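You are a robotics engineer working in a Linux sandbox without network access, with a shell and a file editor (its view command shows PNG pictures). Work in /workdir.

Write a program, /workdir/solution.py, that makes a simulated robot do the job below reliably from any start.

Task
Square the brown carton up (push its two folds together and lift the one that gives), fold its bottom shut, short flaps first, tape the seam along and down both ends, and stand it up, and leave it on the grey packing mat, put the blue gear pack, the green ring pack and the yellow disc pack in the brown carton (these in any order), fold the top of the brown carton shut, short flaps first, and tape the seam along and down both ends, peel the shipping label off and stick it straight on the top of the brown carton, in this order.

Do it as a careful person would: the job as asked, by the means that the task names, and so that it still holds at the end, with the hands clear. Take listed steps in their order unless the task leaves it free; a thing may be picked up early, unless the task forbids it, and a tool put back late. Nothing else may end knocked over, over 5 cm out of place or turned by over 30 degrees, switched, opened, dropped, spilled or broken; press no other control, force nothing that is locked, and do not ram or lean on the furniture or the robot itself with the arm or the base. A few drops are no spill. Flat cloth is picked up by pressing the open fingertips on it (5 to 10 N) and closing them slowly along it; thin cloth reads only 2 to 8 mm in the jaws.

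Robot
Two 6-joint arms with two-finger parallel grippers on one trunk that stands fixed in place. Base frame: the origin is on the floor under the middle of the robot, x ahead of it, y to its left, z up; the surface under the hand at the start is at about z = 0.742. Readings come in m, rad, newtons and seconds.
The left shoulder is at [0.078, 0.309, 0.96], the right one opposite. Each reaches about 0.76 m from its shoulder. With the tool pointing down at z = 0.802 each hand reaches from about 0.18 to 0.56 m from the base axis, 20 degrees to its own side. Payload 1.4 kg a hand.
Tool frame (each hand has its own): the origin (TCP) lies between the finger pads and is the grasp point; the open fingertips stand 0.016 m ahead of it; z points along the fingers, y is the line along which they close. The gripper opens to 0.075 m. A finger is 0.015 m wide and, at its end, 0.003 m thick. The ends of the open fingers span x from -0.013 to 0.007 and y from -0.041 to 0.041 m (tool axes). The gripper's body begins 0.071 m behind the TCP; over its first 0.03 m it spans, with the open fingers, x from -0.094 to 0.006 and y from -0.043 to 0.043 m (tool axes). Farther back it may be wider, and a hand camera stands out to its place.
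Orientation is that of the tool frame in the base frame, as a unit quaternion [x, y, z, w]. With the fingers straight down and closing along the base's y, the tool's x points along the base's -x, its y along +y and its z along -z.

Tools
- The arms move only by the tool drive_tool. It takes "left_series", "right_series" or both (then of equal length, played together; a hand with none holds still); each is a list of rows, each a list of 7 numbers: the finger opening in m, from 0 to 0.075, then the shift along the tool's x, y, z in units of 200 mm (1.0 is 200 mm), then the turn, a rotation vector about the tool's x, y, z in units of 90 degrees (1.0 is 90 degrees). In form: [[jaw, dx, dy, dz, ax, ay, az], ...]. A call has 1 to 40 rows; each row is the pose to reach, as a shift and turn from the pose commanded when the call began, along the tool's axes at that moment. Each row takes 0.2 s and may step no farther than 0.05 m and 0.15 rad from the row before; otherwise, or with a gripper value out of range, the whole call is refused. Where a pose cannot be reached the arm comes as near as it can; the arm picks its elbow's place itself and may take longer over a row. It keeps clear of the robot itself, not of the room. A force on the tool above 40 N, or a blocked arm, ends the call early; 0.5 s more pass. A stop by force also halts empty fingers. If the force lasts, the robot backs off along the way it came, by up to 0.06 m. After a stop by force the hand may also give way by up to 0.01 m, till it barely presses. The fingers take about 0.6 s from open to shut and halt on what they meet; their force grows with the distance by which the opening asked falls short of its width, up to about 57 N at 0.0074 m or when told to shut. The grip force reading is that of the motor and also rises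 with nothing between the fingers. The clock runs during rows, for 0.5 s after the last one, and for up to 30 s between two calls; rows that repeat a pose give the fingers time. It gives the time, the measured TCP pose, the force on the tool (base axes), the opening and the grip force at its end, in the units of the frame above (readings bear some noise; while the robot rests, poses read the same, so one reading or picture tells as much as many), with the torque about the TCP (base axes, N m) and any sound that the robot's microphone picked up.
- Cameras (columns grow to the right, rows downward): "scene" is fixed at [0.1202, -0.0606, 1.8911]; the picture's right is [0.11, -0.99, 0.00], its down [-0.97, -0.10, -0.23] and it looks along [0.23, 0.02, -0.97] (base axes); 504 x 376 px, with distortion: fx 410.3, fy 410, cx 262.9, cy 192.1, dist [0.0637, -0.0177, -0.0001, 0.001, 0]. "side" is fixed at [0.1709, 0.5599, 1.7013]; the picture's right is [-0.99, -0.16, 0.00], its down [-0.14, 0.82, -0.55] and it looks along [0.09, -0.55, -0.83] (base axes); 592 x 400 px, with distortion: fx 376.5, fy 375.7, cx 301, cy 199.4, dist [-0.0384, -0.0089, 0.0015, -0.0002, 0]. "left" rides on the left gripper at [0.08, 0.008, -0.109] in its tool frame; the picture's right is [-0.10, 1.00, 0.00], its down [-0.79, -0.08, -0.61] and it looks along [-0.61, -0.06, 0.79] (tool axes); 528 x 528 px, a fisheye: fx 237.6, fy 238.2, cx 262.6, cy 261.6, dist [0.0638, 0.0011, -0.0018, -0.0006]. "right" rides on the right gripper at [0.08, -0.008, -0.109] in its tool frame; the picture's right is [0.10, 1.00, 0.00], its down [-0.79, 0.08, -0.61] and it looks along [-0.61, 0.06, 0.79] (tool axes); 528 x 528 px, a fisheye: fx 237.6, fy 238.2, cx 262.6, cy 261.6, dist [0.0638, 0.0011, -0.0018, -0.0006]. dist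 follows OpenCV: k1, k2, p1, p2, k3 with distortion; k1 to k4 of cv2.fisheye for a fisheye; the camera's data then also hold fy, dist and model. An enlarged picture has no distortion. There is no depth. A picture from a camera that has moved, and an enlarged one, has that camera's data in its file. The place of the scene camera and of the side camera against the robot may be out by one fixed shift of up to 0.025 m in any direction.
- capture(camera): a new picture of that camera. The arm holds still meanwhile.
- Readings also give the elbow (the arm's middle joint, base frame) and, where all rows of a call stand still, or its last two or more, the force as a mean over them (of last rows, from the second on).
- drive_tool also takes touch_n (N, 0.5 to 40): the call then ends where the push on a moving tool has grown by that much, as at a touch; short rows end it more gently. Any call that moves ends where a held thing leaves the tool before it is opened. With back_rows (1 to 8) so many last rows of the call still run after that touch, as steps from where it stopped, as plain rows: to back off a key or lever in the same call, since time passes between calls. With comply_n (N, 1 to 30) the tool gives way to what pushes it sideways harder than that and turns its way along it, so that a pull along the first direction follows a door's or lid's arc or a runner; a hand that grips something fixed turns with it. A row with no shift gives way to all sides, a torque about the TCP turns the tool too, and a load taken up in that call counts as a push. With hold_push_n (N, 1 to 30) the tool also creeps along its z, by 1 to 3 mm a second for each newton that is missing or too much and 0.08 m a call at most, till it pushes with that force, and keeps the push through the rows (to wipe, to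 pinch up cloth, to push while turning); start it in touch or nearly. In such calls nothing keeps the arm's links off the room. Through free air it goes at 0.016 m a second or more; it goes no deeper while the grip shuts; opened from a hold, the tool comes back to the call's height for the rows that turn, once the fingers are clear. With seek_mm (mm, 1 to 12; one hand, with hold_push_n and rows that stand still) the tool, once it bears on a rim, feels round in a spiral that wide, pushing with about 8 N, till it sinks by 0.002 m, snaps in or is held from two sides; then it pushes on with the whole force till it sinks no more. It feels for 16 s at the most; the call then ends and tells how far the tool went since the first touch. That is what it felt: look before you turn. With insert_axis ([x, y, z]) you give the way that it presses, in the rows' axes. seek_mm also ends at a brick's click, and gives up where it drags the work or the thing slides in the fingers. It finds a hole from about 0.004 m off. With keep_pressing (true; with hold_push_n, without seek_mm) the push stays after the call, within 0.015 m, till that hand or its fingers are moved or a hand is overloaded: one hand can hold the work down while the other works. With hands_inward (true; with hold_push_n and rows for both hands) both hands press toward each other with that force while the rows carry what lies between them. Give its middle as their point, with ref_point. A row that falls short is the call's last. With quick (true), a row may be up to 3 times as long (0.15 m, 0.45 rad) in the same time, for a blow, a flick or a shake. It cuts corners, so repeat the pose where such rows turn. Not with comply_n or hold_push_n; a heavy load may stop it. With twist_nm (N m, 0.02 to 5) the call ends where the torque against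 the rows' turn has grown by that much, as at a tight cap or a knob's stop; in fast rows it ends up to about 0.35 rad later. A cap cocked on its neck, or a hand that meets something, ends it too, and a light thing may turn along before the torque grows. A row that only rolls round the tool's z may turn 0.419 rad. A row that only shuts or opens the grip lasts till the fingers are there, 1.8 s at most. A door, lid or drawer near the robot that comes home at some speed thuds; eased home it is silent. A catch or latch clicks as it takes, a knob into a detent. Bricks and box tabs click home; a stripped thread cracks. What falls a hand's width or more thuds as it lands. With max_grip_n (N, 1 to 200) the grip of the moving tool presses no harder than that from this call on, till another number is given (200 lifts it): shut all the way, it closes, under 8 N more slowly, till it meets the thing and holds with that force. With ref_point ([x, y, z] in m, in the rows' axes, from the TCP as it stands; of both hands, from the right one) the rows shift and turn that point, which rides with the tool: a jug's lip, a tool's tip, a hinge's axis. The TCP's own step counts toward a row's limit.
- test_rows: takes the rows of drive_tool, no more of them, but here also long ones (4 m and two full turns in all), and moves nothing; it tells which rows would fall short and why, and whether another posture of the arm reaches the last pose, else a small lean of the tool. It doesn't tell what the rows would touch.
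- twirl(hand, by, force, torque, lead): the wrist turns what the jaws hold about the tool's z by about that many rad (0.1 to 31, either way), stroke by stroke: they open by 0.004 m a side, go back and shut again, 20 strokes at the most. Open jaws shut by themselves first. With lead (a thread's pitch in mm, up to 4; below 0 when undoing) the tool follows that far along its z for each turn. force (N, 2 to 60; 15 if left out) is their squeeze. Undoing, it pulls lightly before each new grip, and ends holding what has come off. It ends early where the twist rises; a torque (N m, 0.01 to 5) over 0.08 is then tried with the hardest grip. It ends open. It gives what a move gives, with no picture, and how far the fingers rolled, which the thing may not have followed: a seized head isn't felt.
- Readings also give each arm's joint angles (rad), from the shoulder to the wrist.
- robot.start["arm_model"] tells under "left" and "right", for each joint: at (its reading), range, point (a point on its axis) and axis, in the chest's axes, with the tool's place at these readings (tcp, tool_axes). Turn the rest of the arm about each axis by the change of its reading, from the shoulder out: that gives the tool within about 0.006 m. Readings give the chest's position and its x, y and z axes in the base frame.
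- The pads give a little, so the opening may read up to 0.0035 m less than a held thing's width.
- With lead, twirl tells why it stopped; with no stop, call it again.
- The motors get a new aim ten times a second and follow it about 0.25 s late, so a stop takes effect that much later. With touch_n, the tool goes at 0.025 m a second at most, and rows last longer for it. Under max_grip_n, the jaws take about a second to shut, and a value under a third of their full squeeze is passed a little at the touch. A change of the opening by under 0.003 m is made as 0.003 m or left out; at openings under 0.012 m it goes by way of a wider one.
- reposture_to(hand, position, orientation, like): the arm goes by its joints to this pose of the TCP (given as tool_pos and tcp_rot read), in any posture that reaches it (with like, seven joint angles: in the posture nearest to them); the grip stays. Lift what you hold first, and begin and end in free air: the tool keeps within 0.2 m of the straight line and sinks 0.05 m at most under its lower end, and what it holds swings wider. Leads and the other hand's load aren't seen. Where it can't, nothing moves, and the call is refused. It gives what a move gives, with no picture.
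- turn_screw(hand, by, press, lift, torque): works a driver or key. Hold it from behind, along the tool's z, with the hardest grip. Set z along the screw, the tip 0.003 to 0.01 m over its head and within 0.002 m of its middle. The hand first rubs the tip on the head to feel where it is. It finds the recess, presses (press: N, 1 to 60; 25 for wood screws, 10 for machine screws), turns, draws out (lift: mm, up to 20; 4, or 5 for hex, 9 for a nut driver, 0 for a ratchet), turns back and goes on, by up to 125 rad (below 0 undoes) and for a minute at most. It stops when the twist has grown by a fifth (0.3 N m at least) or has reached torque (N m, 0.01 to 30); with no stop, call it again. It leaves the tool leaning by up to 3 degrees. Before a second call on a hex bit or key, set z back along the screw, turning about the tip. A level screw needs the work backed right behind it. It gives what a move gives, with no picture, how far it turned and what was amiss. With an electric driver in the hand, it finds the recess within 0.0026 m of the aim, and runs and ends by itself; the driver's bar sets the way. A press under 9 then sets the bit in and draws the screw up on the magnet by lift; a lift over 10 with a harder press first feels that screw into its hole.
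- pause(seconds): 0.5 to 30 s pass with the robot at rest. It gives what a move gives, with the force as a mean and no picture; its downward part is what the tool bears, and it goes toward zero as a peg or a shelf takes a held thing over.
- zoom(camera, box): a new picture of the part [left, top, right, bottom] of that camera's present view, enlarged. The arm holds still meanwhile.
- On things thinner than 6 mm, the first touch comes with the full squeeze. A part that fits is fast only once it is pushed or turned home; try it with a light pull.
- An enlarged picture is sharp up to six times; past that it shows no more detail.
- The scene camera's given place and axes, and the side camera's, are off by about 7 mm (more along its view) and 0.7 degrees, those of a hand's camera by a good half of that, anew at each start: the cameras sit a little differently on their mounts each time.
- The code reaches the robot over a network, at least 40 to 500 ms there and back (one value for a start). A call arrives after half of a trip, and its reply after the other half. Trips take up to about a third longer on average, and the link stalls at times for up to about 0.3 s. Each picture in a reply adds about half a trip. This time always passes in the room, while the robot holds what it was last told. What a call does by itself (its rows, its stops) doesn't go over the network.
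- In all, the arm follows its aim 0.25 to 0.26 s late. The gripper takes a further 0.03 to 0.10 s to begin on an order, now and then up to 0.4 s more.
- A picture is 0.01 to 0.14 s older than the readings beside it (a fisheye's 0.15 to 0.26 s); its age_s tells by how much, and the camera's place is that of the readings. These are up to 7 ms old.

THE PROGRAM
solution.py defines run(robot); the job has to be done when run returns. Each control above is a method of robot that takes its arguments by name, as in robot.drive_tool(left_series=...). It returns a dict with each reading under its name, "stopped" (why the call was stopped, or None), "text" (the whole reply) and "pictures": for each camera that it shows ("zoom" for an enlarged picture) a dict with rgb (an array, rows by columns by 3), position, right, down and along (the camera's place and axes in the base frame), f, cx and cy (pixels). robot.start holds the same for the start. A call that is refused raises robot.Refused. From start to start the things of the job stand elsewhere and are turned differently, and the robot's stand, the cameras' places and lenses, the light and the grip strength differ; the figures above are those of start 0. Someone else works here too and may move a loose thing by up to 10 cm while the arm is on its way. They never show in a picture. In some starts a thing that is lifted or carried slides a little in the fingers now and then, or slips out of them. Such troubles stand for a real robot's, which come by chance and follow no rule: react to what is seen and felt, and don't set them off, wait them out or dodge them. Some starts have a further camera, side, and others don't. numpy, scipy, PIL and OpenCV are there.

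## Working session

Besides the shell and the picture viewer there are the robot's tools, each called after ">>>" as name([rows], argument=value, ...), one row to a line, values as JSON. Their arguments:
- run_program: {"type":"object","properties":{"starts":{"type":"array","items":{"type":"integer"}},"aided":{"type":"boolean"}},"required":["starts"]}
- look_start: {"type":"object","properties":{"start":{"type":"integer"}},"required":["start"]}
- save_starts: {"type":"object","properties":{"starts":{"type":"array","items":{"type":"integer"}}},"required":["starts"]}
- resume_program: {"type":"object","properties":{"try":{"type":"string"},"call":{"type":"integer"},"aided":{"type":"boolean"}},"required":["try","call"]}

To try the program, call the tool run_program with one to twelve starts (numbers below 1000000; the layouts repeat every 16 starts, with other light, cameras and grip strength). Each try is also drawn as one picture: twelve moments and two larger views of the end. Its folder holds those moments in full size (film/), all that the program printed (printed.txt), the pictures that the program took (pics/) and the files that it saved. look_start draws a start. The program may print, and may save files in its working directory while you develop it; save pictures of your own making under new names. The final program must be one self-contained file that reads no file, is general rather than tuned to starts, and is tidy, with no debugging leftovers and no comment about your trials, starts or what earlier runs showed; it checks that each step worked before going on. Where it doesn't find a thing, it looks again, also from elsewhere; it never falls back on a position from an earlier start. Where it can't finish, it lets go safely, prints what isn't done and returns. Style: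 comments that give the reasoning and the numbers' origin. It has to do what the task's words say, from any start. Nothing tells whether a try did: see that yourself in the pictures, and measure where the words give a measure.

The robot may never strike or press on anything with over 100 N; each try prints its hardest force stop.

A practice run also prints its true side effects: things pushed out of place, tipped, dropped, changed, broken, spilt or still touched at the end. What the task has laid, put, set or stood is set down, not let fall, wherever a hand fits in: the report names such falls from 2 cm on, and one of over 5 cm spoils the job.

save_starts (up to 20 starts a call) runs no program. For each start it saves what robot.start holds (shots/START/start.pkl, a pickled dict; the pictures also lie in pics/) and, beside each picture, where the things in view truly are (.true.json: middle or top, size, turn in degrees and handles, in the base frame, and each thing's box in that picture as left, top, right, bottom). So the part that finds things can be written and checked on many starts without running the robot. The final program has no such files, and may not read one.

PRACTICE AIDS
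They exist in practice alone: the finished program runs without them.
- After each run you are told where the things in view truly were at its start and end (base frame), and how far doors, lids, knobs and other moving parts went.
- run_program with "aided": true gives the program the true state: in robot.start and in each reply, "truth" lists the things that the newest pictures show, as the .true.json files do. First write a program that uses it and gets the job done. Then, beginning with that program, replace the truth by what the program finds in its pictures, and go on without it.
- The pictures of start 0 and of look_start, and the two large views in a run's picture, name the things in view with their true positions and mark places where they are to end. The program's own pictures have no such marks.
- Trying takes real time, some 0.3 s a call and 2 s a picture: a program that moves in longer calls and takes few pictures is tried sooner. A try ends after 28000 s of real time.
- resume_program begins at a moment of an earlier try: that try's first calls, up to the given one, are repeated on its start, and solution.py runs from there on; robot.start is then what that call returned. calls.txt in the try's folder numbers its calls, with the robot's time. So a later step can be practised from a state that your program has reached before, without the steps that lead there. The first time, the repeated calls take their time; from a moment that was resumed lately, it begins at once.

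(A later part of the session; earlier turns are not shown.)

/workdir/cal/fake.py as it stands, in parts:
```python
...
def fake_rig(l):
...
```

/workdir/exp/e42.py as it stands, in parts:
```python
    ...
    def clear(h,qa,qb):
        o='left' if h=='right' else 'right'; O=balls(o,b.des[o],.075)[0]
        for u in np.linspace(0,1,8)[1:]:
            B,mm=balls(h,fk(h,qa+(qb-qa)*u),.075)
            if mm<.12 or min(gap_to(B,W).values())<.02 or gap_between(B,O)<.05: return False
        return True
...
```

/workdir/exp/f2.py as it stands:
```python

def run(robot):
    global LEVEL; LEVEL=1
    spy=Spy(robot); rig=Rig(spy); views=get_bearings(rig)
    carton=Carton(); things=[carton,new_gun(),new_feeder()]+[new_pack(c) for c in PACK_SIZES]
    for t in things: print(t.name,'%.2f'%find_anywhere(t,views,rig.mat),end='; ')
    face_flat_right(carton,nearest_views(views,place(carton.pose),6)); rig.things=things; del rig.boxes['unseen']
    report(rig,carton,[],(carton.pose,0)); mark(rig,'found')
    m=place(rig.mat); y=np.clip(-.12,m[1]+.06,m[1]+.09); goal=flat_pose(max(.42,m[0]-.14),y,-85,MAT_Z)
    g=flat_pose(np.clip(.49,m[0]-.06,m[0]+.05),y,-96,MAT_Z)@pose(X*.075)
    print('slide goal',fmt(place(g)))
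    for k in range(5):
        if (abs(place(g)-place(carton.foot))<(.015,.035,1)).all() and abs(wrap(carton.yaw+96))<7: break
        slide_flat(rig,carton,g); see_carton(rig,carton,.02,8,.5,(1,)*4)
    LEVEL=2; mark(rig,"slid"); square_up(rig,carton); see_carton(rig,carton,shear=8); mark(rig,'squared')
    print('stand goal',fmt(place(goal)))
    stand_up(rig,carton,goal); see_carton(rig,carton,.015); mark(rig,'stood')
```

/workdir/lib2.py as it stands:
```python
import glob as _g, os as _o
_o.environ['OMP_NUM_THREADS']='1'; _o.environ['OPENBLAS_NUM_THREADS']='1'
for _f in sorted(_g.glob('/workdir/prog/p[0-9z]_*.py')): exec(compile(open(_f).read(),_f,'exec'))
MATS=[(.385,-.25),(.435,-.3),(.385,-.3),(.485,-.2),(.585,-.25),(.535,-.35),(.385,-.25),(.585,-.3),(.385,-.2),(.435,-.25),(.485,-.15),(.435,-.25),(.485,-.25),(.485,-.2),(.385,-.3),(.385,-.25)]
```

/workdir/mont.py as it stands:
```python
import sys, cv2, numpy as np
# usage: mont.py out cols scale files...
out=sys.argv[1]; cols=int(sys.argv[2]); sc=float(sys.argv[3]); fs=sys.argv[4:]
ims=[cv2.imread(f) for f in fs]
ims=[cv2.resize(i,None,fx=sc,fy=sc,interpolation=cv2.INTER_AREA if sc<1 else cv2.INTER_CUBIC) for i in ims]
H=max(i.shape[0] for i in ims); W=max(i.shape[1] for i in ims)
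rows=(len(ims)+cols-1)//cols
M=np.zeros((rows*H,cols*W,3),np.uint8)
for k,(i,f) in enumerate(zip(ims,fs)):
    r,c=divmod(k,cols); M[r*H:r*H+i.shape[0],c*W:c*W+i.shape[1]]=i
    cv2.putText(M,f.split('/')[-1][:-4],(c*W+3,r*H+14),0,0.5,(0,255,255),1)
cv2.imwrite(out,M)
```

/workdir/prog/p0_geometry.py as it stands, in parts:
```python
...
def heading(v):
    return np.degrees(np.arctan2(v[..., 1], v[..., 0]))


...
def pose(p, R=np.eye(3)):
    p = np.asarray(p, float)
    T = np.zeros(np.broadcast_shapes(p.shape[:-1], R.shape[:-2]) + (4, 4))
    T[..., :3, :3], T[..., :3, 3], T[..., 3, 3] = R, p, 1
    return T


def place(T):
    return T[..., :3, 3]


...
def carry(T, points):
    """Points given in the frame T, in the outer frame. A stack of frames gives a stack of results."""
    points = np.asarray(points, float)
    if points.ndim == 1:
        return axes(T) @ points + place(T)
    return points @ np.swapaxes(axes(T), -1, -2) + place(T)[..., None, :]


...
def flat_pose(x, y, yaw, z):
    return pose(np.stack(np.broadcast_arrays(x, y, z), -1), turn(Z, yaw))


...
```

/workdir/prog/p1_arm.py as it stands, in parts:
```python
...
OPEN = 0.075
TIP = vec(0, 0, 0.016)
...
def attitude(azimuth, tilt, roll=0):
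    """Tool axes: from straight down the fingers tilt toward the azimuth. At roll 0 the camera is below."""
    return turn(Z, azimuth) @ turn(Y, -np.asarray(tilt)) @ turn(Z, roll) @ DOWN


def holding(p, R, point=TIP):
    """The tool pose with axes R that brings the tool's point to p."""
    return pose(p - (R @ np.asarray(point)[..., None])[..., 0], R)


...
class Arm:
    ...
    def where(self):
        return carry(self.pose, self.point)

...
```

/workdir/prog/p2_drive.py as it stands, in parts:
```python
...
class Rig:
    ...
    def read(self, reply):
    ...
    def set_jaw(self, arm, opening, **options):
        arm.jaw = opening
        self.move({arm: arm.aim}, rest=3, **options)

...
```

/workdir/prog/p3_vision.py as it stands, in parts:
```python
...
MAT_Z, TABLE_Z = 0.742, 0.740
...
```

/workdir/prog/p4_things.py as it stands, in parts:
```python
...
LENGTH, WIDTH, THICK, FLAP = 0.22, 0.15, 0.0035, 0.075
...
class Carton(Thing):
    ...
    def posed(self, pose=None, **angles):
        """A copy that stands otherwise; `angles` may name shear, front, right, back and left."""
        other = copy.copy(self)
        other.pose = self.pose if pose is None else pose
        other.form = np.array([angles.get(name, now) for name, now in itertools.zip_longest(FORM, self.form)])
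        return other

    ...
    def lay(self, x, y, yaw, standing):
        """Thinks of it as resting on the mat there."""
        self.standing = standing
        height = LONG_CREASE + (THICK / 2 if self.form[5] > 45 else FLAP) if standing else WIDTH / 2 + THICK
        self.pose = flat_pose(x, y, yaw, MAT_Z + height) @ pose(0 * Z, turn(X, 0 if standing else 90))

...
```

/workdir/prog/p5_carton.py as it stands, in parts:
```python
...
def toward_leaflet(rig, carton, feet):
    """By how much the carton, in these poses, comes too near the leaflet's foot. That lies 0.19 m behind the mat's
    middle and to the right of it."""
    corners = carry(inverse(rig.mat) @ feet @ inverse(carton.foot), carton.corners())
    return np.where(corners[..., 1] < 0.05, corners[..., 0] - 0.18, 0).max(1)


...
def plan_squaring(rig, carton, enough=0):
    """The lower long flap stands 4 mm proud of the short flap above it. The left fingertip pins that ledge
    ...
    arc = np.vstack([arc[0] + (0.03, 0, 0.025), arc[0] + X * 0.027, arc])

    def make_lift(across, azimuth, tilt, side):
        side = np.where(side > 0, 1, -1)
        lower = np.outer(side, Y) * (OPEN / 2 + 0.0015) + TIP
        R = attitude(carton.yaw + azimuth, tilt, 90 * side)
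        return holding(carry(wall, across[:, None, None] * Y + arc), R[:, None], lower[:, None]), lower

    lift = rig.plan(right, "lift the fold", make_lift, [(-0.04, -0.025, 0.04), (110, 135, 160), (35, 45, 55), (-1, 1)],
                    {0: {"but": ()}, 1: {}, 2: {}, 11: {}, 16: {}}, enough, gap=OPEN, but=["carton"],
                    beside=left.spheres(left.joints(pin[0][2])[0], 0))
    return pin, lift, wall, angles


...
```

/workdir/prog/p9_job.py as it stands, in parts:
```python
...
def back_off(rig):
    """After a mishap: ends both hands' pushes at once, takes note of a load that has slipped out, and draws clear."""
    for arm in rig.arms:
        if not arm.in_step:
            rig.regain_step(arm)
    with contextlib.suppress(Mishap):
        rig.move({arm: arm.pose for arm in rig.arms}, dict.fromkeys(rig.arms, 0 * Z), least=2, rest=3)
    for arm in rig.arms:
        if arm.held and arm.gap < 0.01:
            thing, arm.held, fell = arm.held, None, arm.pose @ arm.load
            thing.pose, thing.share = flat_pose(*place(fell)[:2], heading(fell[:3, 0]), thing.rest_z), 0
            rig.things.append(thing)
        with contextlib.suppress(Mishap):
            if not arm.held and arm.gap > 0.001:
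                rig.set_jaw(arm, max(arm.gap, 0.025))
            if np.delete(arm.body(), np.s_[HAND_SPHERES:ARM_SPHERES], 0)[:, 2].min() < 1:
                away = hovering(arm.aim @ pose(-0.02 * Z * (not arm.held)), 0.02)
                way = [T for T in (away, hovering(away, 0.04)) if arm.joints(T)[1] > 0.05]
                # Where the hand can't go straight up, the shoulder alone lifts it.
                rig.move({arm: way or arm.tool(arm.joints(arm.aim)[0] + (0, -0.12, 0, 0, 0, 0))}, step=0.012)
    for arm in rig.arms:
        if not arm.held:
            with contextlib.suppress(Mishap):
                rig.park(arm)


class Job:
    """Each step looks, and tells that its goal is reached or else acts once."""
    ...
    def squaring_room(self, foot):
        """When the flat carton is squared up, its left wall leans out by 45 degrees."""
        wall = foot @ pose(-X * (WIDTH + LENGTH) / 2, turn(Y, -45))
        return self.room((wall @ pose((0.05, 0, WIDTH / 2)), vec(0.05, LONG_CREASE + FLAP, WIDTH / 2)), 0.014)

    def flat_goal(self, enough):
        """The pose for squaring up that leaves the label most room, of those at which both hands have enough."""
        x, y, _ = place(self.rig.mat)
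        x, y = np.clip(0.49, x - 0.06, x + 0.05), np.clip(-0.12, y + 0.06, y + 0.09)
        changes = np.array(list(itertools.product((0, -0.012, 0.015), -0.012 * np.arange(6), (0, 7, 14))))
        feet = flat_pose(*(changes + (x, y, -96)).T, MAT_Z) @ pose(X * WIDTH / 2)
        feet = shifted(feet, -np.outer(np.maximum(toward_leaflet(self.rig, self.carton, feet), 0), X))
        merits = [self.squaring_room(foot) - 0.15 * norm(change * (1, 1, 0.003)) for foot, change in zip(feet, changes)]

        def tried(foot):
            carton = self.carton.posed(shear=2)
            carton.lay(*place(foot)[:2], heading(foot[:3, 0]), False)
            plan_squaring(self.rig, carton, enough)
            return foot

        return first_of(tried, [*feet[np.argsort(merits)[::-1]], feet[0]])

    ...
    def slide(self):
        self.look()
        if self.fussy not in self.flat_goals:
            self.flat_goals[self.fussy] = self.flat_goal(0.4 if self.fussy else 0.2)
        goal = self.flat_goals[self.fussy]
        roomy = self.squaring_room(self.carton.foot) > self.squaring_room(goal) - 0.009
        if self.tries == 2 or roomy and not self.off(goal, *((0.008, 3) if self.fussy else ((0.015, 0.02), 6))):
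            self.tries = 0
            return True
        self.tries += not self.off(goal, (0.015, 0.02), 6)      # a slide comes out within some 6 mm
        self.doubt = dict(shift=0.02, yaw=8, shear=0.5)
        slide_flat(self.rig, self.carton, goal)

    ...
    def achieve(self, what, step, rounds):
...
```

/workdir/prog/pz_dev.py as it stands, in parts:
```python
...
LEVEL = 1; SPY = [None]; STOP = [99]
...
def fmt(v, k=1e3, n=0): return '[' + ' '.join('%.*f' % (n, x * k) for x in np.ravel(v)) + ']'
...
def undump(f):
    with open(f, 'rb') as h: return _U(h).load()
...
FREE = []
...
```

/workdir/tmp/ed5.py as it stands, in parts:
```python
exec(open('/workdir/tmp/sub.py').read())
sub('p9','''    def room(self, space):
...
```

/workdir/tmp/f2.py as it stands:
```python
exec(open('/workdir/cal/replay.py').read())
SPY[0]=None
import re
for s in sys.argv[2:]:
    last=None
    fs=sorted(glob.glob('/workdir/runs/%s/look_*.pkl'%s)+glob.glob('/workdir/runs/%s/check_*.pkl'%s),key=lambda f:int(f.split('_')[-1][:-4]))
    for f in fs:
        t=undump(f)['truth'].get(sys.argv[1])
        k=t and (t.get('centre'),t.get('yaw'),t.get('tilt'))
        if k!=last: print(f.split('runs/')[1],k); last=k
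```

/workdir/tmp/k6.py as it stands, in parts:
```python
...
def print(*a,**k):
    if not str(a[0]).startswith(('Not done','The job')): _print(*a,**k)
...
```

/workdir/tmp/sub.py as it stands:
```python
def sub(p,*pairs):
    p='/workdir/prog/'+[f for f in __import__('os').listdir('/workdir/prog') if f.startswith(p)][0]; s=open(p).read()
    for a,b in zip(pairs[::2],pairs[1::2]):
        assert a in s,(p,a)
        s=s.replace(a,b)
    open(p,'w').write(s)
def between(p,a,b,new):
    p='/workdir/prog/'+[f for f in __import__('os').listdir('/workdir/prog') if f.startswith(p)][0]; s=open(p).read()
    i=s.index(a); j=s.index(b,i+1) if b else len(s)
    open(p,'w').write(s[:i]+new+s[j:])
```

```bash
cd /workdir && python3 tmp/f2.py 'red tape gun' 102_start34 102_start39 104_start25 104_start31 104_start46 105_start50 105_start60 105_start62 2>&1 | cut -c1-150 | head -70; sed -n 200,255p prog/p8_fill.py
```

```text
102_start34/look_31.pkl ([0.369, -0.641, 0.769], 10.0, 0)
102_start34/look_281.pkl ([0.368, -0.639, 0.804], 11.0, 1)
102_start34/check_285.pkl ([0.453, -0.431, 0.985], 103.0, 88)
102_start34/look_288.pkl ([0.453, -0.43, 0.984], 104.0, 88)
102_start34/look_313.pkl ([0.367, -0.643, 0.824], 11.0, 2)
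102_start34/look_325.pkl ([0.372, -0.642, 0.769], 11.0, 0)
102_start34/look_354.pkl ([0.371, -0.642, 0.803], 11.0, 1)
102_start34/check_358.pkl ([0.459, -0.419, 0.988], 106.0, 88)
102_start34/look_361.pkl ([0.458, -0.419, 0.987], 106.0, 88)
102_start34/look_388.pkl ([0.422, 0.077, 0.95], -86.0, 89)
102_start34/look_417.pkl ([0.371, -0.634, 0.769], 9.0, 0)
102_start39/look_29.pkl ([0.569, -0.641, 0.769], 10.0, 0)
102_start39/look_302.pkl ([0.565, -0.638, 0.802], 11.0, 1)
102_start39/look_314.pkl ([0.475, -0.607, 0.769], 34.0, 0)
102_start39/look_325.pkl ([0.474, -0.607, 0.807], 33.0, 0)
102_start39/check_328.pkl ([0.438, -0.433, 0.985], 77.0, 93)
102_start39/look_331.pkl ([0.437, -0.432, 0.985], 77.0, 93)
102_start39/look_378.pkl ([0.419, 0.063, 0.949], -89.0, 91)
102_start39/look_398.pkl ([0.469, -0.613, 0.827], 32.0, 1)
102_start39/look_410.pkl ([0.48, -0.605, 0.769], 34.0, 0)
102_start39/look_836.pkl ([0.482, -0.625, 0.769], 33.0, 0)
102_start39/look_847.pkl ([0.483, -0.627, 0.811], 34.0, 1)
102_start39/look_857.pkl ([0.479, -0.617, 0.769], 35.0, 0)
102_start39/look_870.pkl ([0.479, -0.617, 0.81], 34.0, 0)
102_start39/check_874.pkl ([0.519, -0.423, 0.915], 105.0, 88)
102_start39/look_877.pkl ([0.519, -0.422, 0.915], 105.0, 88)
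102_start39/look_907.pkl ([0.473, -0.608, 0.825], 34.0, 1)
102_start39/look_919.pkl ([0.476, -0.606, 0.769], 35.0, 0)
102_start39/look_932.pkl ([0.477, -0.607, 0.809], 35.0, 0)
102_start39/check_936.pkl ([0.521, -0.422, 0.915], 105.0, 88)
102_start39/look_949.pkl ([0.474, -0.608, 0.824], 34.0, 1)
102_start39/look_962.pkl ([0.479, -0.609, 0.769], 34.0, 0)
102_start39/look_977.pkl ([0.48, -0.61, 0.808], 34.0, 0)
102_start39/check_980.pkl ([0.519, -0.421, 0.912], 108.0, 87)
102_start39/look_993.pkl ([0.474, -0.61, 0.823], 34.0, 1)
102_start39/look_1005.pkl ([0.478, -0.608, 0.769], 34.0, 0)
102_start39/look_1018.pkl ([0.479, -0.608, 0.809], 33.0, 0)
102_start39/check_1021.pkl ([0.521, -0.424, 0.911], 112.0, 87)
102_start39/look_1024.pkl ([0.521, -0.423, 0.911], 112.0, 87)
102_start39/look_1054.pkl ([0.475, -0.611, 0.822], 34.0, 4)
102_start39/look_1067.pkl ([0.477, -0.607, 0.769], 34.0, 0)
102_start39/look_1080.pkl ([0.478, -0.609, 0.807], 34.0, 0)
102_start39/check_1084.pkl ([0.52, -0.421, 0.908], 109.0, 87)
102_start39/look_1087.pkl ([0.519, -0.42, 0.908], 109.0, 87)
102_start39/look_1115.pkl ([0.474, -0.61, 0.826], 34.0, 1)
102_start39/look_1127.pkl ([0.478, -0.607, 0.769], 35.0, 0)
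102_start39/look_1141.pkl ([0.478, -0.608, 0.806], 33.0, 0)
102_start39/check_1145.pkl ([0.521, -0.42, 0.912], 107.0, 88)
102_start39/look_1148.pkl ([0.521, -0.419, 0.913], 107.0, 88)
102_start39/look_1178.pkl ([0.473, -0.61, 0.827], 34.0, 1)
102_start39/look_1188.pkl ([0.478, -0.605, 0.769], 34.0, 0)
102_start39/look_1202.pkl ([0.481, -0.609, 0.806], 34.0, 0)
102_start39/check_1206.pkl ([0.521, -0.422, 0.913], 103.0, 88)
102_start39/look_1219.pkl ([0.473, -0.609, 0.824], 34.0, 1)
102_start39/look_1229.pkl ([0.475, -0.607, 0.769], 34.0, 0)
102_start39/look_1242.pkl ([0.476, -0.608, 0.81], 34.0, 0)
102_start39/check_1246.pkl ([0.542, -0.42, 0.91], 108.0, 88)
102_start39/look_1259.pkl ([0.473, -0.609, 0.824], 34.0, 1)
104_start25/look_27.pkl ([0.419, -0.591, 0.769], 10.0, 0)
104_start25/look_269.pkl ([0.417, -0.588, 0.806], 10.0, 1)
104_start25/look_280.pkl ([0.402, -0.593, 0.769], 50.0, 0)
104_start25/look_291.pkl ([0.401, -0.593, 0.805], 50.0, 0)
104_start25/look_303.pkl ([0.58, -0.5, 0.77], 130.0, 1)
104_start31/look_29.pkl ([0.369, -0.591, 0.769], 10.0, 0)
104_start31/look_240.pkl ([0.364, -0.59, 0.804], 10.0, 1)
104_start31/check_244.pkl ([0.485, -0.37, 0.988], 102.0, 89)
104_start31/look_249.pkl ([0.484, -0.369, 0.987], 102.0, 89)
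104_start31/look_274.pkl ([0.374, -0.595, 0.828], 11.0, 2)
104_start31/look_284.pkl ([0.378, -0.597, 0.769], 11.0, 0)
104_start31/look_296.pkl ([0.375, -0.596, 0.805], 11.0, 1)
        rig.set_jaw(arm, 0, max_grip_n=200)
        note('   label gap', arm.gap)  #dev
        rig.move({arm: way[2]}, step=0.005)
        rig.move({arm: way[3]}, step=0.01)

    def plan_presses(self, spots, beside):
        def make(azimuth, tilt, roll):
            R = attitude(azimuth, tilt, roll)
            way = holding(carry(self.spot, spots), R[:, None], leading(R, -Z)[:, None])
            return np.concatenate([hovering(way[:, :1], 0.02), way], 1), leading(R, -Z)

        return self.rig.plan(self.helper, "press the label", make, [(-180, 180), (0, 25, 45), (-180, 180)],
                             dict.fromkeys((0, 1, len(spots)), {}), gap=0, but=["carton"], touched=self.carton.boxes(),
                             beside=beside)

    def stick(self):
        rig, arm, helper = self.rig, self.arm, self.helper
        rig.travel(arm, self.way[4])
        moved = confirm(rig, arm, self.carton)
        lay, self.spot = moved @ self.way[5], moved @ self.spot
        spheres, ahead = arm.spheres(arm.joints(lay)[0], 0.012), unit(lay[:3, 2] * (1, 1, 0))
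        press, helper.point = self.plan_presses([carry(inverse(self.spot), carry(lay, TIP) + 0.021 * ahead) * (1, 1, 0)],
                                                spheres[norm(spheres[:, :3] - place(lay)) > 0.03])
        rig.settle(arm, hovering(lay, 0.012), step=0.01)
        rig.move({arm: hovering(lay, 0.004)}, step=0.003, rest=1)
        rig.move({arm: lay}, {arm: -2 * Z}, step=0.003, rest=2)
        rig.travel(helper, press[0], 0)
        rig.move({helper: press[1]}, step=0.005)
        rig.move({helper: press[1]}, {helper: -8 * Z}, least=3, rest=1)
        watch(rig, arm, helper)  #dev
        rig.move({arm: hovering(lay, 0.002)}, {arm: 0 * Z}, rest=1)
        rig.set_jaw(arm, 0.012)
        rig.shift(arm, 0.003 * Z - 0.036 * ahead, step=0.003, rest=1)
        rig.shift(arm, 0.03 * Z - 0.03 * ahead, step=0.01)
        rig.move({helper: press[0]}, {helper: 0 * Z}, least=2)
        rig.park(arm)

    def smooth(self):
        """Dabs the label down, from its middle to its corners."""
        rig, helper = self.rig, self.helper
        spots = [(x, y, 0) for x in (0, -0.026, 0.026) for y in (-0.013, 0.013)]
        presses, helper.point = self.plan_presses(spots, self.arm.body())
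        rig.travel(helper, presses[0], 0)
        for T in presses[1:]:
            rig.move({helper: [hovering(T, 0.012), T, T, T, hovering(T, 0.012)]},
                     {helper: np.outer((0, 0, -8, -8, 0), Z)}, step=0.008, least=2)


def label_shows(rig, carton):
    """Whether half a label's area or more of the carton's top shows white."""
    cell = 0.004
    top = carry(carton.pose, np.mgrid[-0.1:0.1:cell, -0.068:0.07:cell, 0:1].reshape(3, -1).T + Z * (LONG_CREASE + THICK / 2))
    view = look_from(rig, rig.right, top[::20], (0.18, 0.3), (60, 90))
    area = (view.shows(top, "white") > 0).sum() * cell ** 2
    note('   white area %.2f' % (area / (4 * LABEL_HALF[0] * LABEL_HALF[1]))); report(rig, carton, [view], (carton.pose, 0))  #dev
    return area > 0.5 * 4 * LABEL_HALF[0] * LABEL_HALF[1]
```

```bash
cd /workdir && ls runs/105_start50 | grep -v -E "^(look|check|state|strip)_" ; sed -n 307,311p runs/105_start50/calls.txt | cut -c1-300; for e in 104_start25:292 104_start31:421 104_start46:389 104_start46:738 105_start50:309 105_start60:0 105_start62:0; do r=${e%%:*}; echo "== $r"; grep -n -B3 -A6 "right hand): the held thing left the tool; the commanded pose is now the measured one'\]" runs/$r/log.txt | cut -c1-170 | grep -v Trouble | head -11; done 2>&1 | head -80
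```

```text
calls.txt
film
film.png
log.txt
pics
pin_85.pkl
pin_88.pkl
printed.txt
solution.py
307 551.1 s drive_tool
308 561.3 s drive_tool
309 563.6 s drive_tool
310 564.4 s reposture_to
311 565.1 s reposture_to
== 104_start25
88-  saw 280 gun 0.78 [395 -595 770] yaw 49.4 [] moved [1 1 1] [0.2 0.0 -0.6]
89-  saw 282 gun 0.86 [394 -596 770] yaw 49.5 [] moved [-1 -1 0] [0.1 -0.1 0.1]
90-  saw 291 gun 0.58 [47 -19 6] yaw 0.4 [] moved [-1 -1 0] [-0.1 0.0 0.2]
91:   >> 292 ['stopped in row 21 (right hand): the held thing left the tool; the commanded pose is now the measured one']
93-  saw 303 carton 0.83 [451 -169 869] yaw -85.9 [88 39 100 42 169 2 0 -0 1] moved [0 -0 -0] [0.0 0.4 0.0]
94-      err [-0.4 0.3 2.3] -0.7 bbf=41 fbf=41 lbf=100 rbf=102 btf=1 ftf=1 ltf=1 rtf=0 bw=92 lw=88 rw=88
95-    check 306 0.92 0.89 [1 1 -0]
96-  saw 316 carton 0.81 [449 -167 869] yaw -84.7 [87 38 99 42 169 2 0 -1 1] moved [9 -2 -0] [0.0 -0.1 0.8]
97-      err [-0.1 -0.2 1.8] -0.5 bbf=41 fbf=40 lbf=100 rbf=101 btf=2 ftf=1 ltf=1 rtf=0 bw=93 lw=87 rw=87
== 104_start31
154-  saw 417 gun 0.52 [48 -18 5] yaw 0.4 [] moved [1 1 -1] [-0.0 0.7 0.9]
155-    418 0.0 [145 -56] [-1 -4 -7] [1 2 4]  
156-    420 0.0 [145 -56] [1 0 1] [-0 2 3]  [381 -154 868] -87 t90 bbf=92 fbf=91 lbf=113 rbf=1 rw=88
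157:   >> 421 ['heard: thud', 'stopped in row 4 (right hand): the held thing left the tool; the commanded pose is now the measured one']
159-  saw 433 carton 0.82 [454 -146 869] yaw -86.8 [89 91 0 88 106 -1 -0 1 3] moved [1 0 -1] [0.1 -0.1 0.6]
160-      err [1.1 0.4 0.6] 0.5 bbf=91 fbf=91 lbf=102 rbf=1 btf=2 ftf=-0 ltf=3 rtf=0 bw=91 lw=89 rw=89
161-   fits [0.06 0.11]
162-   fits [0.06 0.11 0.37]
163-   fits [0.08 0.31]
== 104_start46
157-   plan r draw the tape 0.23 [100 70 15] 4:reach 6:reach
158-   plan r draw the tape 0.01 [99 68 -1] 4:reach 6:reach
159-   plan r draw the tape 0.06 [99 69 3] 4:reach 6:reach
160:   >> 389 ['stopped in row 6 (right hand): the held thing left the tool; the commanded pose is now the measured one']
162-  saw 400 carton 0.88 [418 -138 870] yaw -91.6 [89 91 10 88 97 1 -0 -1 1] moved [-0 1 0] [0.0 -0.4 0.2]
163-      err [0.2 2.3 1.2] -0.3 bbf=91 fbf=91 lbf=98 rbf=12 btf=1 ftf=1 ltf=1 rtf=0 bw=91 lw=89 rw=89
164-   fits [0.05 0.69]
165-  saw 403 gun 0.69 [379 -655 770] yaw 21.0 [] moved [-32 -47 1] [0.1 -0.0 -8.4]
166-  saw 405 gun 0.76 [378 -654 771] yaw 18.7 [] moved [-1 1 1] [0.2 -0.3 -2.2]
--
319-  saw 728 gun 0.84 [363 -647 770] yaw 10.8 [] moved [0 0 0] [-0.0 -0.1 1.0]
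== 104_start46
157-   plan r draw the tape 0.23 [100 70 15] 4:reach 6:reach
158-   plan r draw the tape 0.01 [99 68 -1] 4:reach 6:reach
159-   plan r draw the tape 0.06 [99 69 3] 4:reach 6:reach
160:   >> 389 ['stopped in row 6 (right hand): the held thing left the tool; the commanded pose is now the measured one']
162-  saw 400 carton 0.88 [418 -138 870] yaw -91.6 [89 91 10 88 97 1 -0 -1 1] moved [-0 1 0] [0.0 -0.4 0.2]
163-      err [0.2 2.3 1.2] -0.3 bbf=91 fbf=91 lbf=98 rbf=12 btf=1 ftf=1 ltf=1 rtf=0 bw=91 lw=89 rw=89
164-   fits [0.05 0.69]
165-  saw 403 gun 0.69 [379 -655 770] yaw 21.0 [] moved [-32 -47 1] [0.1 -0.0 -8.4]
166-  saw 405 gun 0.76 [378 -654 771] yaw 18.7 [] moved [-1 1 1] [0.2 -0.3 -2.2]
--
319-  saw 728 gun 0.84 [363 -647 770] yaw 10.8 [] moved [0 0 0] [-0.0 -0.1 1.0]
== 105_start50
122-   >> 302 ['right hand out of reach, approached as far as the arm can: row 1 (row 1: the arm would meet the other arm; short by 0.004 m and 0.0 rad)']
124-   >> 308 ['heard: snap']
125:   >> 309 ['stopped in row 8 (right hand): the held thing left the tool; the commanded pose is now the measured one']
127-  saw 318 carton 0.83 [440 -172 870] yaw -81.0 [88 92 90 92 91 0 -0 1 3] moved [-2 -2 1] [-0.5 -0.4 -0.9]
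128-      err [0.6 0.4 2.2] -0.2 bbf=90 fbf=90 lbf=92 rbf=92 btf=3 ftf=0 ltf=3 rtf=0 bw=93 lw=87 rw=87
129-   fits [0.05 0.07]
130-   fits [0.05 0.07 0.37]
131-   fits [0.31 0.32]
== 105_start60
293-   >> 697 ["right hand out of reach, approached as far as the arm can: row 1 (row 1: the arm would meet the robot's body; short by 0.018 m and 0.052 rad)"]
295-   >> 704 ['heard: snap']
296:   >> 705 ['stopped in row 35 (right hand): the held thing left the tool; the commanded pose is now the measured one']
298-  saw 715 carton 0.82 [435 -170 795] yaw -82.8 [93 88 91 93 94 95 162 88 92] moved [1 -0 -1] [0.3 -0.1 0.4]
299-      err [0.2 0.4 0.9] -0.0 bbf=90 fbf=90 lbf=90 rbf=90 btf=90 ftf=90 ltf=94 rtf=93 bw=93 lw=87 rw=87
300-   strip 717 [90 84 90 87 24 23 23] [-0.88 -0.05 0.47]
301-   strip 719 [67 71 80 83 64 61 60] [0.79 -0.42 0.45]
302-== tape the top at call 719, t 1270, real 1970
== 105_start62
134-    294 0.0 [-195 -41] [-4 1 3] [2 1 5]  [359 -161 868] -84 t90 bbf=90 fbf=90 lbf=93 rbf=92 btf=3 ftf=0 ltf=3 rtf=0 rw=88
135-   >> 295 ['heard: snap']
136-    295 0.0 [-215 -21] [2 -1 -1] [1 1 5]  
137:   >> 297 ['heard: thud', 'stopped in row 5 (right hand): the held thing left the tool; the commanded pose is now the measured one']
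139-  saw 307 carton 0.80 [441 -163 870] yaw -84.1 [88 90 91 95 93 -1 0 1 2] moved [0 -2 -2] [-0.3 -0.2 -0.8]
140-      err [1.0 0.9 1.8] 0.2 bbf=90 fbf=90 lbf=93 rbf=92 btf=2 ftf=0 ltf=3 rtf=0 bw=92 lw=88 rw=88
141-   strip 309 [82 82 82 81 13 9 8] [-0.87 -0.05 0.49]
142-   strip 311 [76 89 93 92 54 49 52] [0.61 -0.24 0.75]
143-== tape the bottom at call 311, t 582, real 948
```

```bash
cd /workdir && cat > tmp/f3.py <<'E'
exec(open('/workdir/cal/replay.py').read())
for e in sys.argv[1:]:
    r,n=e.split(':'); n=int(n); fs=sorted((int(f.split('_')[-1][:-4]),f) for f in glob.glob('/workdir/runs/%s/look_*.pkl'%r)); o=[]
    for k,f in [x for x in fs if x[0]>n][:6]:
        t=undump(f)['truth'].get('red tape gun'); s='%s y%.0f t%.0f h%s'%(fmt(t['centre']),t['yaw'],t['tilt'],fmt(t['handles'][0]))
        if s not in o: o.append(s)
    print(e,MATS[int(r.split('start')[1])%16],*o[:2])
E
python3 tmp/f3.py 102_start34:408 102_start39:825 104_start25:292 104_start31:421 104_start46:389 104_start46:738 105_start50:309 105_start60:705 105_start62:297; python3 mont.py tmp/a.png 3 0.8 $(for r in 105_start50 105_start60 105_start62; do ls runs/$r/film/* | tail -2; done) 2>&1 | tail -1; ls runs/105_start50/film
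```

```text
102_start34:408 (0.385, -0.3) [371 -634 769] y9 t0 h[282 -666 769]
102_start39:825 (0.585, -0.3) [482 -625 769] y33 t0 h[413 -690 769] [483 -627 811] y34 t1 h[416 -694 812]
104_start25:292 (0.435, -0.25) [580 -500 770] y130 t1 h[653 -560 769]
104_start31:421 (0.385, -0.25) [472 -574 789] y90 t90 h[472 -667 772]
104_start46:389 (0.385, -0.3) [383 -647 769] y19 t0 h[300 -694 769] [383 -646 807] y19 t1 h[300 -693 807]
104_start46:738 (0.385, -0.3) [449 -486 791] y92 t90 h[452 -579 772]
105_start50:309 (0.385, -0.3) [309 -889 767] y87 t174 h[286 -981 758]
105_start60:705 (0.485, -0.25) [558 -500 770] y60 t1 h[526 -589 768]
105_start62:297 (0.385, -0.3) [519 -849 769] y74 t0 h[510 -943 769]
00_0s.png
01_52s.png
02_104s.png
03_171s.png
04_273s.png
05_334s.png
06_433s.png
07_467s.png
08_501s.png
09_551s.png
10_687s.png
11_848s.png
```

```bash
cd /workdir && sed -n 129,140p runs/105_start50/log.txt | cut -c1-150; grep -n "saw .* gun" runs/105_start62/log.txt | sed -n 8,14p | cut -c1-150;  grep -n "saw .* gun" runs/105_start60/log.txt | tail -4 | cut -c1-150; sed -n 296,303p runs/105_start62/calls.txt; ls runs/105_start50/pics | grep -E "^(30|31)" | head; ls runs/105_start50/state*
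```

```text
   fits [0.05 0.07]
   fits [0.05 0.07 0.37]
   fits [0.31 0.32]
   fits [0.31 0.32 0.31]
   fits [0.23 0.31]
   fits [0.23 0.31 0.50]
  saw 334 gun 0.50 [755 -461 768] yaw 164.1 [] moved [404 324 -1] [0.2 0.1 65.8]
   plan r move the gun -1.31 [-8 -1 42 -60 -46 1 226] 0:reach
   plan r move the gun -1.32 [-12 13 39 -60 -46 -4 263] 0:reach
   plan r move the gun -1.33 [-18 5 29 -60 -46 -5 79] 0:reach
   plan r move the gun -1.40 [-78 9 37 -60 -47 -18 106] 0:reach
   plan r move the gun -1.41 [-150 -22 29 -60 -47 -18 50] 0:reach
272:  saw 615 gun 0.94 [521 -857 771] yaw 74.9 [] moved [-1 0 1] [0.0 -0.1 -0.1]
279:  saw 623 gun 0.70 [529 -857 772] yaw 76.1 [] moved [7 -0 1] [0.2 -0.1 1.2]
286:  saw 631 gun 0.86 [521 -857 771] yaw 75.5 [] moved [-7 0 -1] [-0.1 -0.0 -0.6]
293:  saw 639 gun 0.86 [521 -856 771] yaw 74.9 [] moved [-1 1 -0] [-0.1 0.0 -0.6]
300:  saw 647 gun 0.88 [523 -857 772] yaw 75.5 [] moved [2 -1 1] [0.1 -0.1 0.6]
311:  saw 728 gun 0.77 [556 -500 771] yaw 59.7 [] moved [-0 1 1] [0.3 -0.2 0.7]
318:  saw 734 gun 0.82 [556 -500 771] yaw 59.4 [] moved [-0 -0 -0] [0.1 0.0 -0.2]
325:  saw 740 gun 0.83 [556 -500 771] yaw 59.8 [] moved [-0 0 0] [0.2 -0.1 0.4]
332:  saw 746 gun 0.80 [558 -500 772] yaw 61.0 [] moved [2 1 0] [0.2 -0.1 1.1]
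296 549.9 s drive_tool
297 551.8 s drive_tool
298 552.5 s reposture_to
299 553.3 s reposture_to
300 554.9 s drive_tool
301 556.9 s drive_tool
302 557.9 s drive_tool
303 563.2 s drive_tool
301_scene.json
301_scene.png
306_scene.json
306_scene.png
311_scene.json
311_scene.png
318_scene.json
318_scene.png
runs/105_start50/state_109.pkl
runs/105_start50/state_166.pkl
runs/105_start50/state_202.pkl
runs/105_start50/state_216.pkl
runs/105_start50/state_230.pkl
runs/105_start50/state_29.pkl
runs/105_start50/state_51.pkl
runs/105_start50/state_70.pkl
runs/105_start50/state_95.pkl
```

```bash
cd /workdir && cat > tmp/s14.py <<'E'
exec(open('/workdir/cal/fake.py').read()); LEVEL=0
V=[]
_ex=explain
def explain(rig, arm, what, way, free, values, checks, scene): _ex(rig, arm, what, way, free, values, checks, scene); V.append(values)
for l in map(int,sys.argv[2:]):
    rig=fake_rig(l); job=Job(rig.robot); job.rig=rig; job.carton,job.gun,job.feeder=rig.things[:3]; o=[]; job.packs=rig.things[3:]; job.achieve('room',job.make_room,6); t0=time.time(); FREE.clear()
    g=job.flat_goal(float(sys.argv[1])); o.append(fmt(place(g@pose(-X*WIDTH/2))[:2])+'%.0f room %.0f'%(heading(g[:3,0]),job.squaring_room(g)*1e3)); n=len(FREE); o.append(fmt([f for f,_ in FREE[-2:]],1,2))
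    print(l,MATS[l],*o,fmt(V[-2]*(1e3,1,1,1)),fmt(V[-1]*(1e3,1,1,1)),n,'%.1fs'%(time.time()-t0))
E
python3 tmp/s14.py 0.2 0 1 2 3 4 5 6 7 8 9 10 11 12 13 14 15; grep -h "plan r lift\|plan l pin" runs/106_start{66,78,79}/log.txt | cut -c1-120 | awk '$6>0.05' | head -30; grep -A12 "== make room" runs/106_start79/log.txt | cut -c1-150 | grep -v "plan"
```

```text
0 (0.385, -0.25) [435 -172]-96 room 14 [0.46 0.65] [4327 80923 36414 -78716] [-35017 110000 40175 -516] 2 1.3s
1 (0.435, -0.3) [473 -246]-96 room 13 [0.81 1.00] [3220 67353 41655 -85455] [-34138 110000 45731 -693] 2 0.7s
2 (0.385, -0.3) [423 -270]-96 room 14 [0.23 0.34] [-23337 71254 35000 -75827] [-36799 110000 35000 -1000] 11 4.9s
3 (0.485, -0.2) [478 -120]-96 room 14 [0.86 1.00] [8091 62411 43268 -85145] [-25455 131566 45577 -769] 2 0.3s
4 (0.585, -0.25) [525 -160]-96 room 14 [1.00 1.00] [15000 65000 50000 -90000] [-25667 136271 44944 -401] 2 0.1s
5 (0.535, -0.35) [478 -284]-96 room 14 [0.82 1.00] [-12020 60992 43335 -87605] [-25123 136781 44390 -353] 2 0.3s
6 (0.385, -0.25) [435 -196]-96 room 14 [0.46 0.34] [-1122 78024 36649 -75831] [-40000 110000 41428 -385] 2 2.1s
7 (0.585, -0.3) [525 -210]-96 room 14 [1.00 1.00] [15000 65000 50000 -90000] [-25667 136271 44944 -401] 2 0.1s
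8 (0.385, -0.2) [435 -156]-96 room 14 [0.46 0.32] [-1122 78024 36649 -75831] [-40000 110000 43972 -999] 2 2.1s
9 (0.435, -0.25) [473 -196]-96 room 13 [0.78 1.00] [10908 64963 41719 -86774] [-34138 110000 45731 -693] 2 0.7s
10 (0.485, -0.15) [478 -90]-89 room 14 [0.96 1.00] [17071 76513 42238 -85585] [-38451 110000 41065 -107] 2 0.7s
11 (0.435, -0.25) [473 -196]-96 room 13 [0.77 1.00] [5187 65388 41808 -87150] [-34644 110000 44872 -432] 2 0.7s
12 (0.485, -0.25) [478 -160]-96 room 13 [0.89 1.00] [6687 65020 43493 -82637] [-25000 135000 45000 -640] 2 0.3s
13 (0.485, -0.2) [490 -120]-96 room 14 [1.00 1.00] [15216 64162 45103 -85474] [-26330 128585 45285 -586] 2 0.2s
14 (0.385, -0.3) [423 -270]-96 room 14 [0.23 0.34] [-20957 69977 35226 -75000] [-36795 110000 35000 -730] 4 3.8s
15 (0.385, -0.25) [423 -160]-89 room 4 [0.31 0.98] [15287 77884 35000 -75577] [38599 147055 45611 -532] 26 14.1s
   plan l pin the carton 0.27 [-13 69 36 -76] 1:crossbar#69=5 2:T0#12=1
   plan l pin the carton 0.25 [-20 70 35 -76] 1:crossbar#69=5 2:T0#12=1
   plan r lift the fold 0.24 [-40 110 36 -1] 1:gun8#55=4
   plan l pin the carton 0.27 [-19 71 35 -78] 1:crossbar#69=5 2:reach
   plan r lift the fold 0.11 [-40 110 43 -0] 1:gun8#55=2
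   plan l pin the carton 0.17 [-30 64 36 -77] 1:crossbar#69=3 2:T0#12=1
   plan l pin the carton 0.26 [-11 73 35 -79] 1:crossbar#69=5 2:T0#12=1
   plan l pin the carton 0.26 [-10 57 38 -77] 1:crossbar#69=5 2:T0#12=1
   plan l pin the carton 0.28 [-15 59 38 -77] 1:crossbar#69=6 2:T0#12=1
   plan l pin the carton 0.29 [-16 68 36 -78] 1:crossbar#69=6 2:T0#12=2
   plan l pin the carton 0.26 [-29 78 35 -75] 1:crossbar#69=5 2:T0#17=2
   plan r lift the fold 0.26 [-37 110 35 -1] 1:gun8#55=4
   plan l pin the carton 0.29 [-7 66 37 -75] 1:crossbar#69=6 2:T0#12=2
   plan l pin the carton 0.17 [-30 73 35 -75] 1:crossbar#69=3 2:T0#12=1
   plan l pin the carton 0.23 [-20 78 35 -75] 1:crossbar#69=5 2:T0#17=2
   plan l pin the carton 0.28 [-10 70 35 -80] 1:crossbar#69=6 2:T0#12=1
   plan l pin the carton 0.15 [-24 60 36 -79] 1:crossbar#69=3 2:T0#12=1
   plan l pin the carton 0.17 [-30 62 36 -80] 1:crossbar#69=3 2:T0#12=1
   plan l pin the carton 0.22 [-17 78 35 -75] 1:crossbar#69=4 2:T0#17=2
   plan l pin the carton 0.18 [-19 63 36 -79] 1:crossbar#69=4 2:T0#12=1
   plan l pin the carton 0.19 [-19 63 36 -78] 1:crossbar#69=4 2:reach
   plan l pin the carton 0.27 [-19 67 36 -75] 1:crossbar#69=5 2:T0#12=2
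   plan l pin the carton 0.25 [-15 65 37 -75] 1:crossbar#69=5 2:T0#12=1
   plan l pin the carton 0.07 [-25 71 35 -75] 0:reach 1:crossbar#69=1 2:reach
   plan l pin the carton 0.21 [-14 78 35 -75] 1:crossbar#69=4
   plan l pin the carton 0.17 [16 81 35 -75] 1:crossbar#69=3 2:T0#17=1
   plan l pin the carton 0.17 [15 81 35 -75] 1:crossbar#69=3 2:T0#17=1
   plan l pin the carton 0.16 [15 80 35 -75] 1:crossbar#69=3 2:T0#17=1
   plan l pin the carton 0.16 [4 81 35 -75] 1:crossbar#69=3 2:T0#17=1
   plan l pin the carton 0.13 [-1 79 35 -75] 1:crossbar#69=3 2:reach
== make room at call 27, t 49, real 77
```

```bash
cd /workdir && cat > /tmp/e.py <<'E'
exec(open('/workdir/tmp/sub.py').read())
sub('p5', "[(-0.04, -0.025, 0.04), (110, 135, 160), (35, 45, 55), (-1, 1)]", "[(-0.04, -0.025, 0), (105, 135, 140), (33, 45, 55)]",
 """    def make_lift(across, azimuth, tilt, side):
        side = np.where(side > 0, 1, -1)
        lower = np.outer(side, Y) * (OPEN / 2 + 0.0015) + TIP
        R = attitude(carton.yaw + azimuth, tilt, 90 * side)
        return holding(carry(wall, across[:, None, None] * Y + arc), R[:, None], lower[:, None]), lower
""", """    lower = TIP - Y * (OPEN / 2 + 0.0015)

    def make_lift(across, azimuth, tilt):
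        return [holding(carry(wall, across[:, None, None] * Y + arc), attitude(carton.yaw + azimuth, tilt, -90)[:, None], lower)]
""", "return pin, lift, wall, angles", "return pin, (*lift, lower), wall, angles")
E
python3 /tmp/e.py; cat > tmp/s15.py <<'E'
exec(open('/workdir/cal/fake.py').read()); LEVEL=0
l=int(sys.argv[1])
rig=fake_rig(l); job=Job(rig.robot); job.rig=rig; job.carton,job.gun,job.feeder=rig.things[:3]; job.packs=rig.things[3:]; job.achieve('room',job.make_room,6)
for yaw in map(float,sys.argv[2].split(',')):
  for x in map(float,sys.argv[3].split(',')):
    o=[]
    for y in map(float,sys.argv[4].split(',')):
        foot=flat_pose(x,y,yaw,MAT_Z)@pose(X*WIDTH/2); c=job.carton.posed(shear=2); c.lay(*place(foot)[:2],yaw,False); FREE.clear(); plan_squaring(rig,c,-9); f=[v for v,_ in FREE]
        things=rig.things; rig.things=[t for t in things if t.name!='gun']; FREE.clear(); plan_squaring(rig,c,-9); rig.things=things
        o.append('%4.0f l%3.0f %.2f %.2f/%.2f |'%(job.squaring_room(foot)*1e3,toward_leaflet(rig,c,foot[None])[0]*1e3,*f,FREE[1][0]))
    print(yaw,x,*o,flush=True)
E
python3 tmp/s15.py 15 -96,-89,-82 .423,.435,.45 -.16,-.18,-.20,-.22
```

```text
-96.0 0.423  -12 l  0 0.29 0.90/1.00 |   -6 l  0 0.31 0.83/1.00 |   -2 l  0 0.31 0.76/1.00 |    5 l  0 0.31 0.52/1.00 |
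-96.0 0.435  -19 l  0 0.43 1.00/1.00 |  -14 l  0 0.48 0.68/1.00 |   -8 l  0 0.49 0.58/1.00 |   -3 l  0 0.45 0.41/1.00 |
-96.0 0.45  -27 l  5 0.54 0.76/1.00 |  -22 l  5 0.63 0.54/1.00 |  -16 l  5 0.53 0.28/1.00 |  -10 l  5 0.56 -0.39/1.00 |
-89.0 0.423    4 l  0 0.31 -0.57/1.00 |    4 l  0 0.30 -0.57/1.00 |    9 l  0 0.31 -0.64/1.00 |   14 l  0 0.31 -1.14/1.00 |
-89.0 0.435   -8 l  0 0.50 0.25/1.00 |   -6 l  0 0.49 -0.57/1.00 |   -1 l  0 0.49 -0.57/1.00 |    7 l  0 0.36 -0.84/1.00 |
-89.0 0.45  -21 l 15 0.60 0.77/1.00 |  -15 l 15 0.59 -0.11/1.00 |   -9 l 15 0.53 -0.57/1.00 |   -4 l 15 0.55 -0.84/1.00 |
-82.0 0.423   14 l 18 0.40 0.99/1.00 |   14 l 18 0.25 0.41/1.00 |   14 l 18 0.16 -0.57/1.00 |   14 l 18 0.14 -0.57/1.00 |
-82.0 0.435   10 l 30 0.50 1.00/1.00 |   13 l 30 0.38 0.83/1.00 |   14 l 30 0.32 -0.30/1.00 |   14 l 30 0.24 -0.57/1.00 |
-82.0 0.45   -5 l 45 0.65 1.00/1.00 |   -2 l 45 0.56 0.74/1.00 |    1 l 45 0.52 0.01/1.00 |    9 l 45 0.46 -0.57/1.00 |
```

```bash
cd /workdir && (python3 tmp/s14.py 0.3 0 2 6 8 14 15 | cut -c1-70 & python3 tmp/s15.py 2 -96 .423,.435,.45 -.23,-.25,-.27,-.29; wait); python3 tmp/s15.py 14 -96 .423,.435 -.23,-.25,-.27,-.29
```

```text
-96.0 0.423   -9 l  0 0.30 0.91/1.00 |    2 l  0 0.31 0.71/1.00 |   14 l  0 0.21 0.51/1.00 |   14 l  0 0.19 0.04/1.00 |
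-96.0 0.435  -12 l  0 0.40 0.82/1.00 |   -2 l  0 0.37 0.71/1.00 |   10 l  0 0.30 0.46/1.00 |   14 l  0 0.32 -0.25/1.00 |
-96.0 0.45  -16 l  5 0.52 0.50/1.00 |   -6 l  5 0.55 0.08/1.00 |    6 l  5 0.52 -0.25/1.00 |   14 l  5 0.56 -1.49/1.00 |
-96.0 0.423   -9 l  0 0.29 0.77/1.00 |    2 l  0 0.30 0.80/1.00 |   14 l  0 0.32 0.68/1.00 |   14 l  0 0.17 0.04/1.00 |
-96.0 0.435  -13 l  0 0.44 0.77/1.00 |    1 l  0 0.32 0.74/1.00 |   14 l  0 0.35 0.46/1.00 |   14 l  0 0.29 -0.25/1.00 |Traceback (most recent call last):
  File "/workdir/tmp/s14.py", line 8, in <module>
    print(l,MATS[l],*o,fmt(V[-2]*(1e3,1,1,1)),fmt(V[-1]*(1e3,1,1,1)),n,'%.1fs'%(time.time()-t0))
                                                  ~~~~~^~~~~~~~~~~~
ValueError: operands could not be broadcast together with shapes (3,) (4,) 
```

```bash
cd /workdir && sed -i 's/fmt(V\[-1\]\*(1e3,1,1,1))/fmt(V[-1]*(1e3,1,1))/; s/fmt(V\[-2\]\*(1e3,1,1,1)),//' tmp/s14.py && cat > /tmp/e.py <<'E'
exec(open('/workdir/tmp/sub.py').read())
sub('p9', "LONG_CREASE + FLAP, WIDTH / 2)), 0.014)", "LONG_CREASE + FLAP, WIDTH / 2)), 0.009)",
 "0.4 if self.fussy else 0.2", "0.4 if self.fussy else 0.27",
 "-0.012 * np.arange(6), (0, 7, 14)", "-0.012 * np.arange(7), (0, 7)",
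 "rig.set_jaw(arm, max(arm.gap, 0.025))", "rig.set_jaw(arm, np.clip(arm.gap, 0.025, OPEN))")
E
python3 /tmp/e.py; (python3 tmp/s14.py 0.27 0 1 2 3 4 5 6 7 > tmp/o1 & python3 tmp/s14.py 0.27 8 9 10 11 12 13 14 15 > tmp/o2; wait); cat tmp/o1 tmp/o2; (python3 tmp/s14.py 0.4 0 2 6 > tmp/o1 & python3 tmp/s14.py 0.4 8 14 15 > tmp/o2; wait); cat tmp/o1 tmp/o2
```

```text
0 (0.385, -0.25) [435 -172]-96 room 9 [0.46 0.82] [-30636 105000 37660] 2 1.4s
1 (0.435, -0.3) [485 -246]-96 room 9 [0.93 1.00] [-35135 105000 47765] 2 0.8s
2 (0.385, -0.3) [435 -270]-96 room 9 [0.30 0.46] [-40000 105000 38817] 2 2.1s
3 (0.485, -0.2) [490 -120]-96 room 9 [1.00 1.00] [-26878 127649 44027] 2 0.2s
4 (0.585, -0.25) [525 -160]-96 room 9 [1.00 1.00] [-25000 135000 45000] 2 0.1s
5 (0.535, -0.35) [478 -260]-96 room 9 [0.84 1.00] [-25000 135000 45000] 2 0.3s
6 (0.385, -0.25) [435 -184]-96 room 9 [0.46 0.58] [-34318 105549 38794] 2 1.3s
7 (0.585, -0.3) [525 -210]-96 room 9 [1.00 1.00] [-25000 135000 45000] 2 0.1s
8 (0.385, -0.2) [435 -144]-96 room 9 [0.46 0.59] [-35127 105000 40225] 2 1.4s
9 (0.435, -0.25) [485 -196]-96 room 9 [0.96 1.00] [-35135 105000 47765] 2 0.8s
10 (0.485, -0.15) [490 -90]-89 room 9 [1.00 0.91] [-36850 105000 45297] 2 0.8s
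11 (0.435, -0.25) [485 -196]-96 room 9 [0.94 1.00] [-37278 105000 45195] 2 0.7s
12 (0.485, -0.25) [478 -160]-96 room 9 [0.89 1.00] [-25000 135000 45000] 2 0.3s
13 (0.485, -0.2) [490 -120]-96 room 9 [1.00 1.00] [-26878 127649 44027] 2 0.2s
14 (0.385, -0.3) [435 -270]-96 room 9 [0.31 0.46] [-40000 105000 38860] 3 2.7s
15 (0.385, -0.25) [423 -220]-96 room 5 [0.29 0.52] [-33985 105000 37439] 22 19.9s
0 (0.385, -0.25) [435 -172]-96 room 9 [0.46 0.82] [-30636 105000 37660] 2 1.4s
2 (0.385, -0.3) [435 -234]-96 room -11 [0.47 0.58] [-33385 105000 38772] 31 18.6s
6 (0.385, -0.25) [435 -184]-96 room 9 [0.46 0.58] [-34318 105549 38794] 2 1.2s
8 (0.385, -0.2) [435 -144]-96 room 9 [0.46 0.59] [-35127 105000 40225] 2 1.4s
14 (0.385, -0.3) [445 -246]-96 room -2 [0.51 0.46] [-40000 105000 44559] 23 15.2s
15 (0.385, -0.25) [435 -208]-96 room -6 [0.51 0.47] [-32880 105000 45916] 41 34.5s
```

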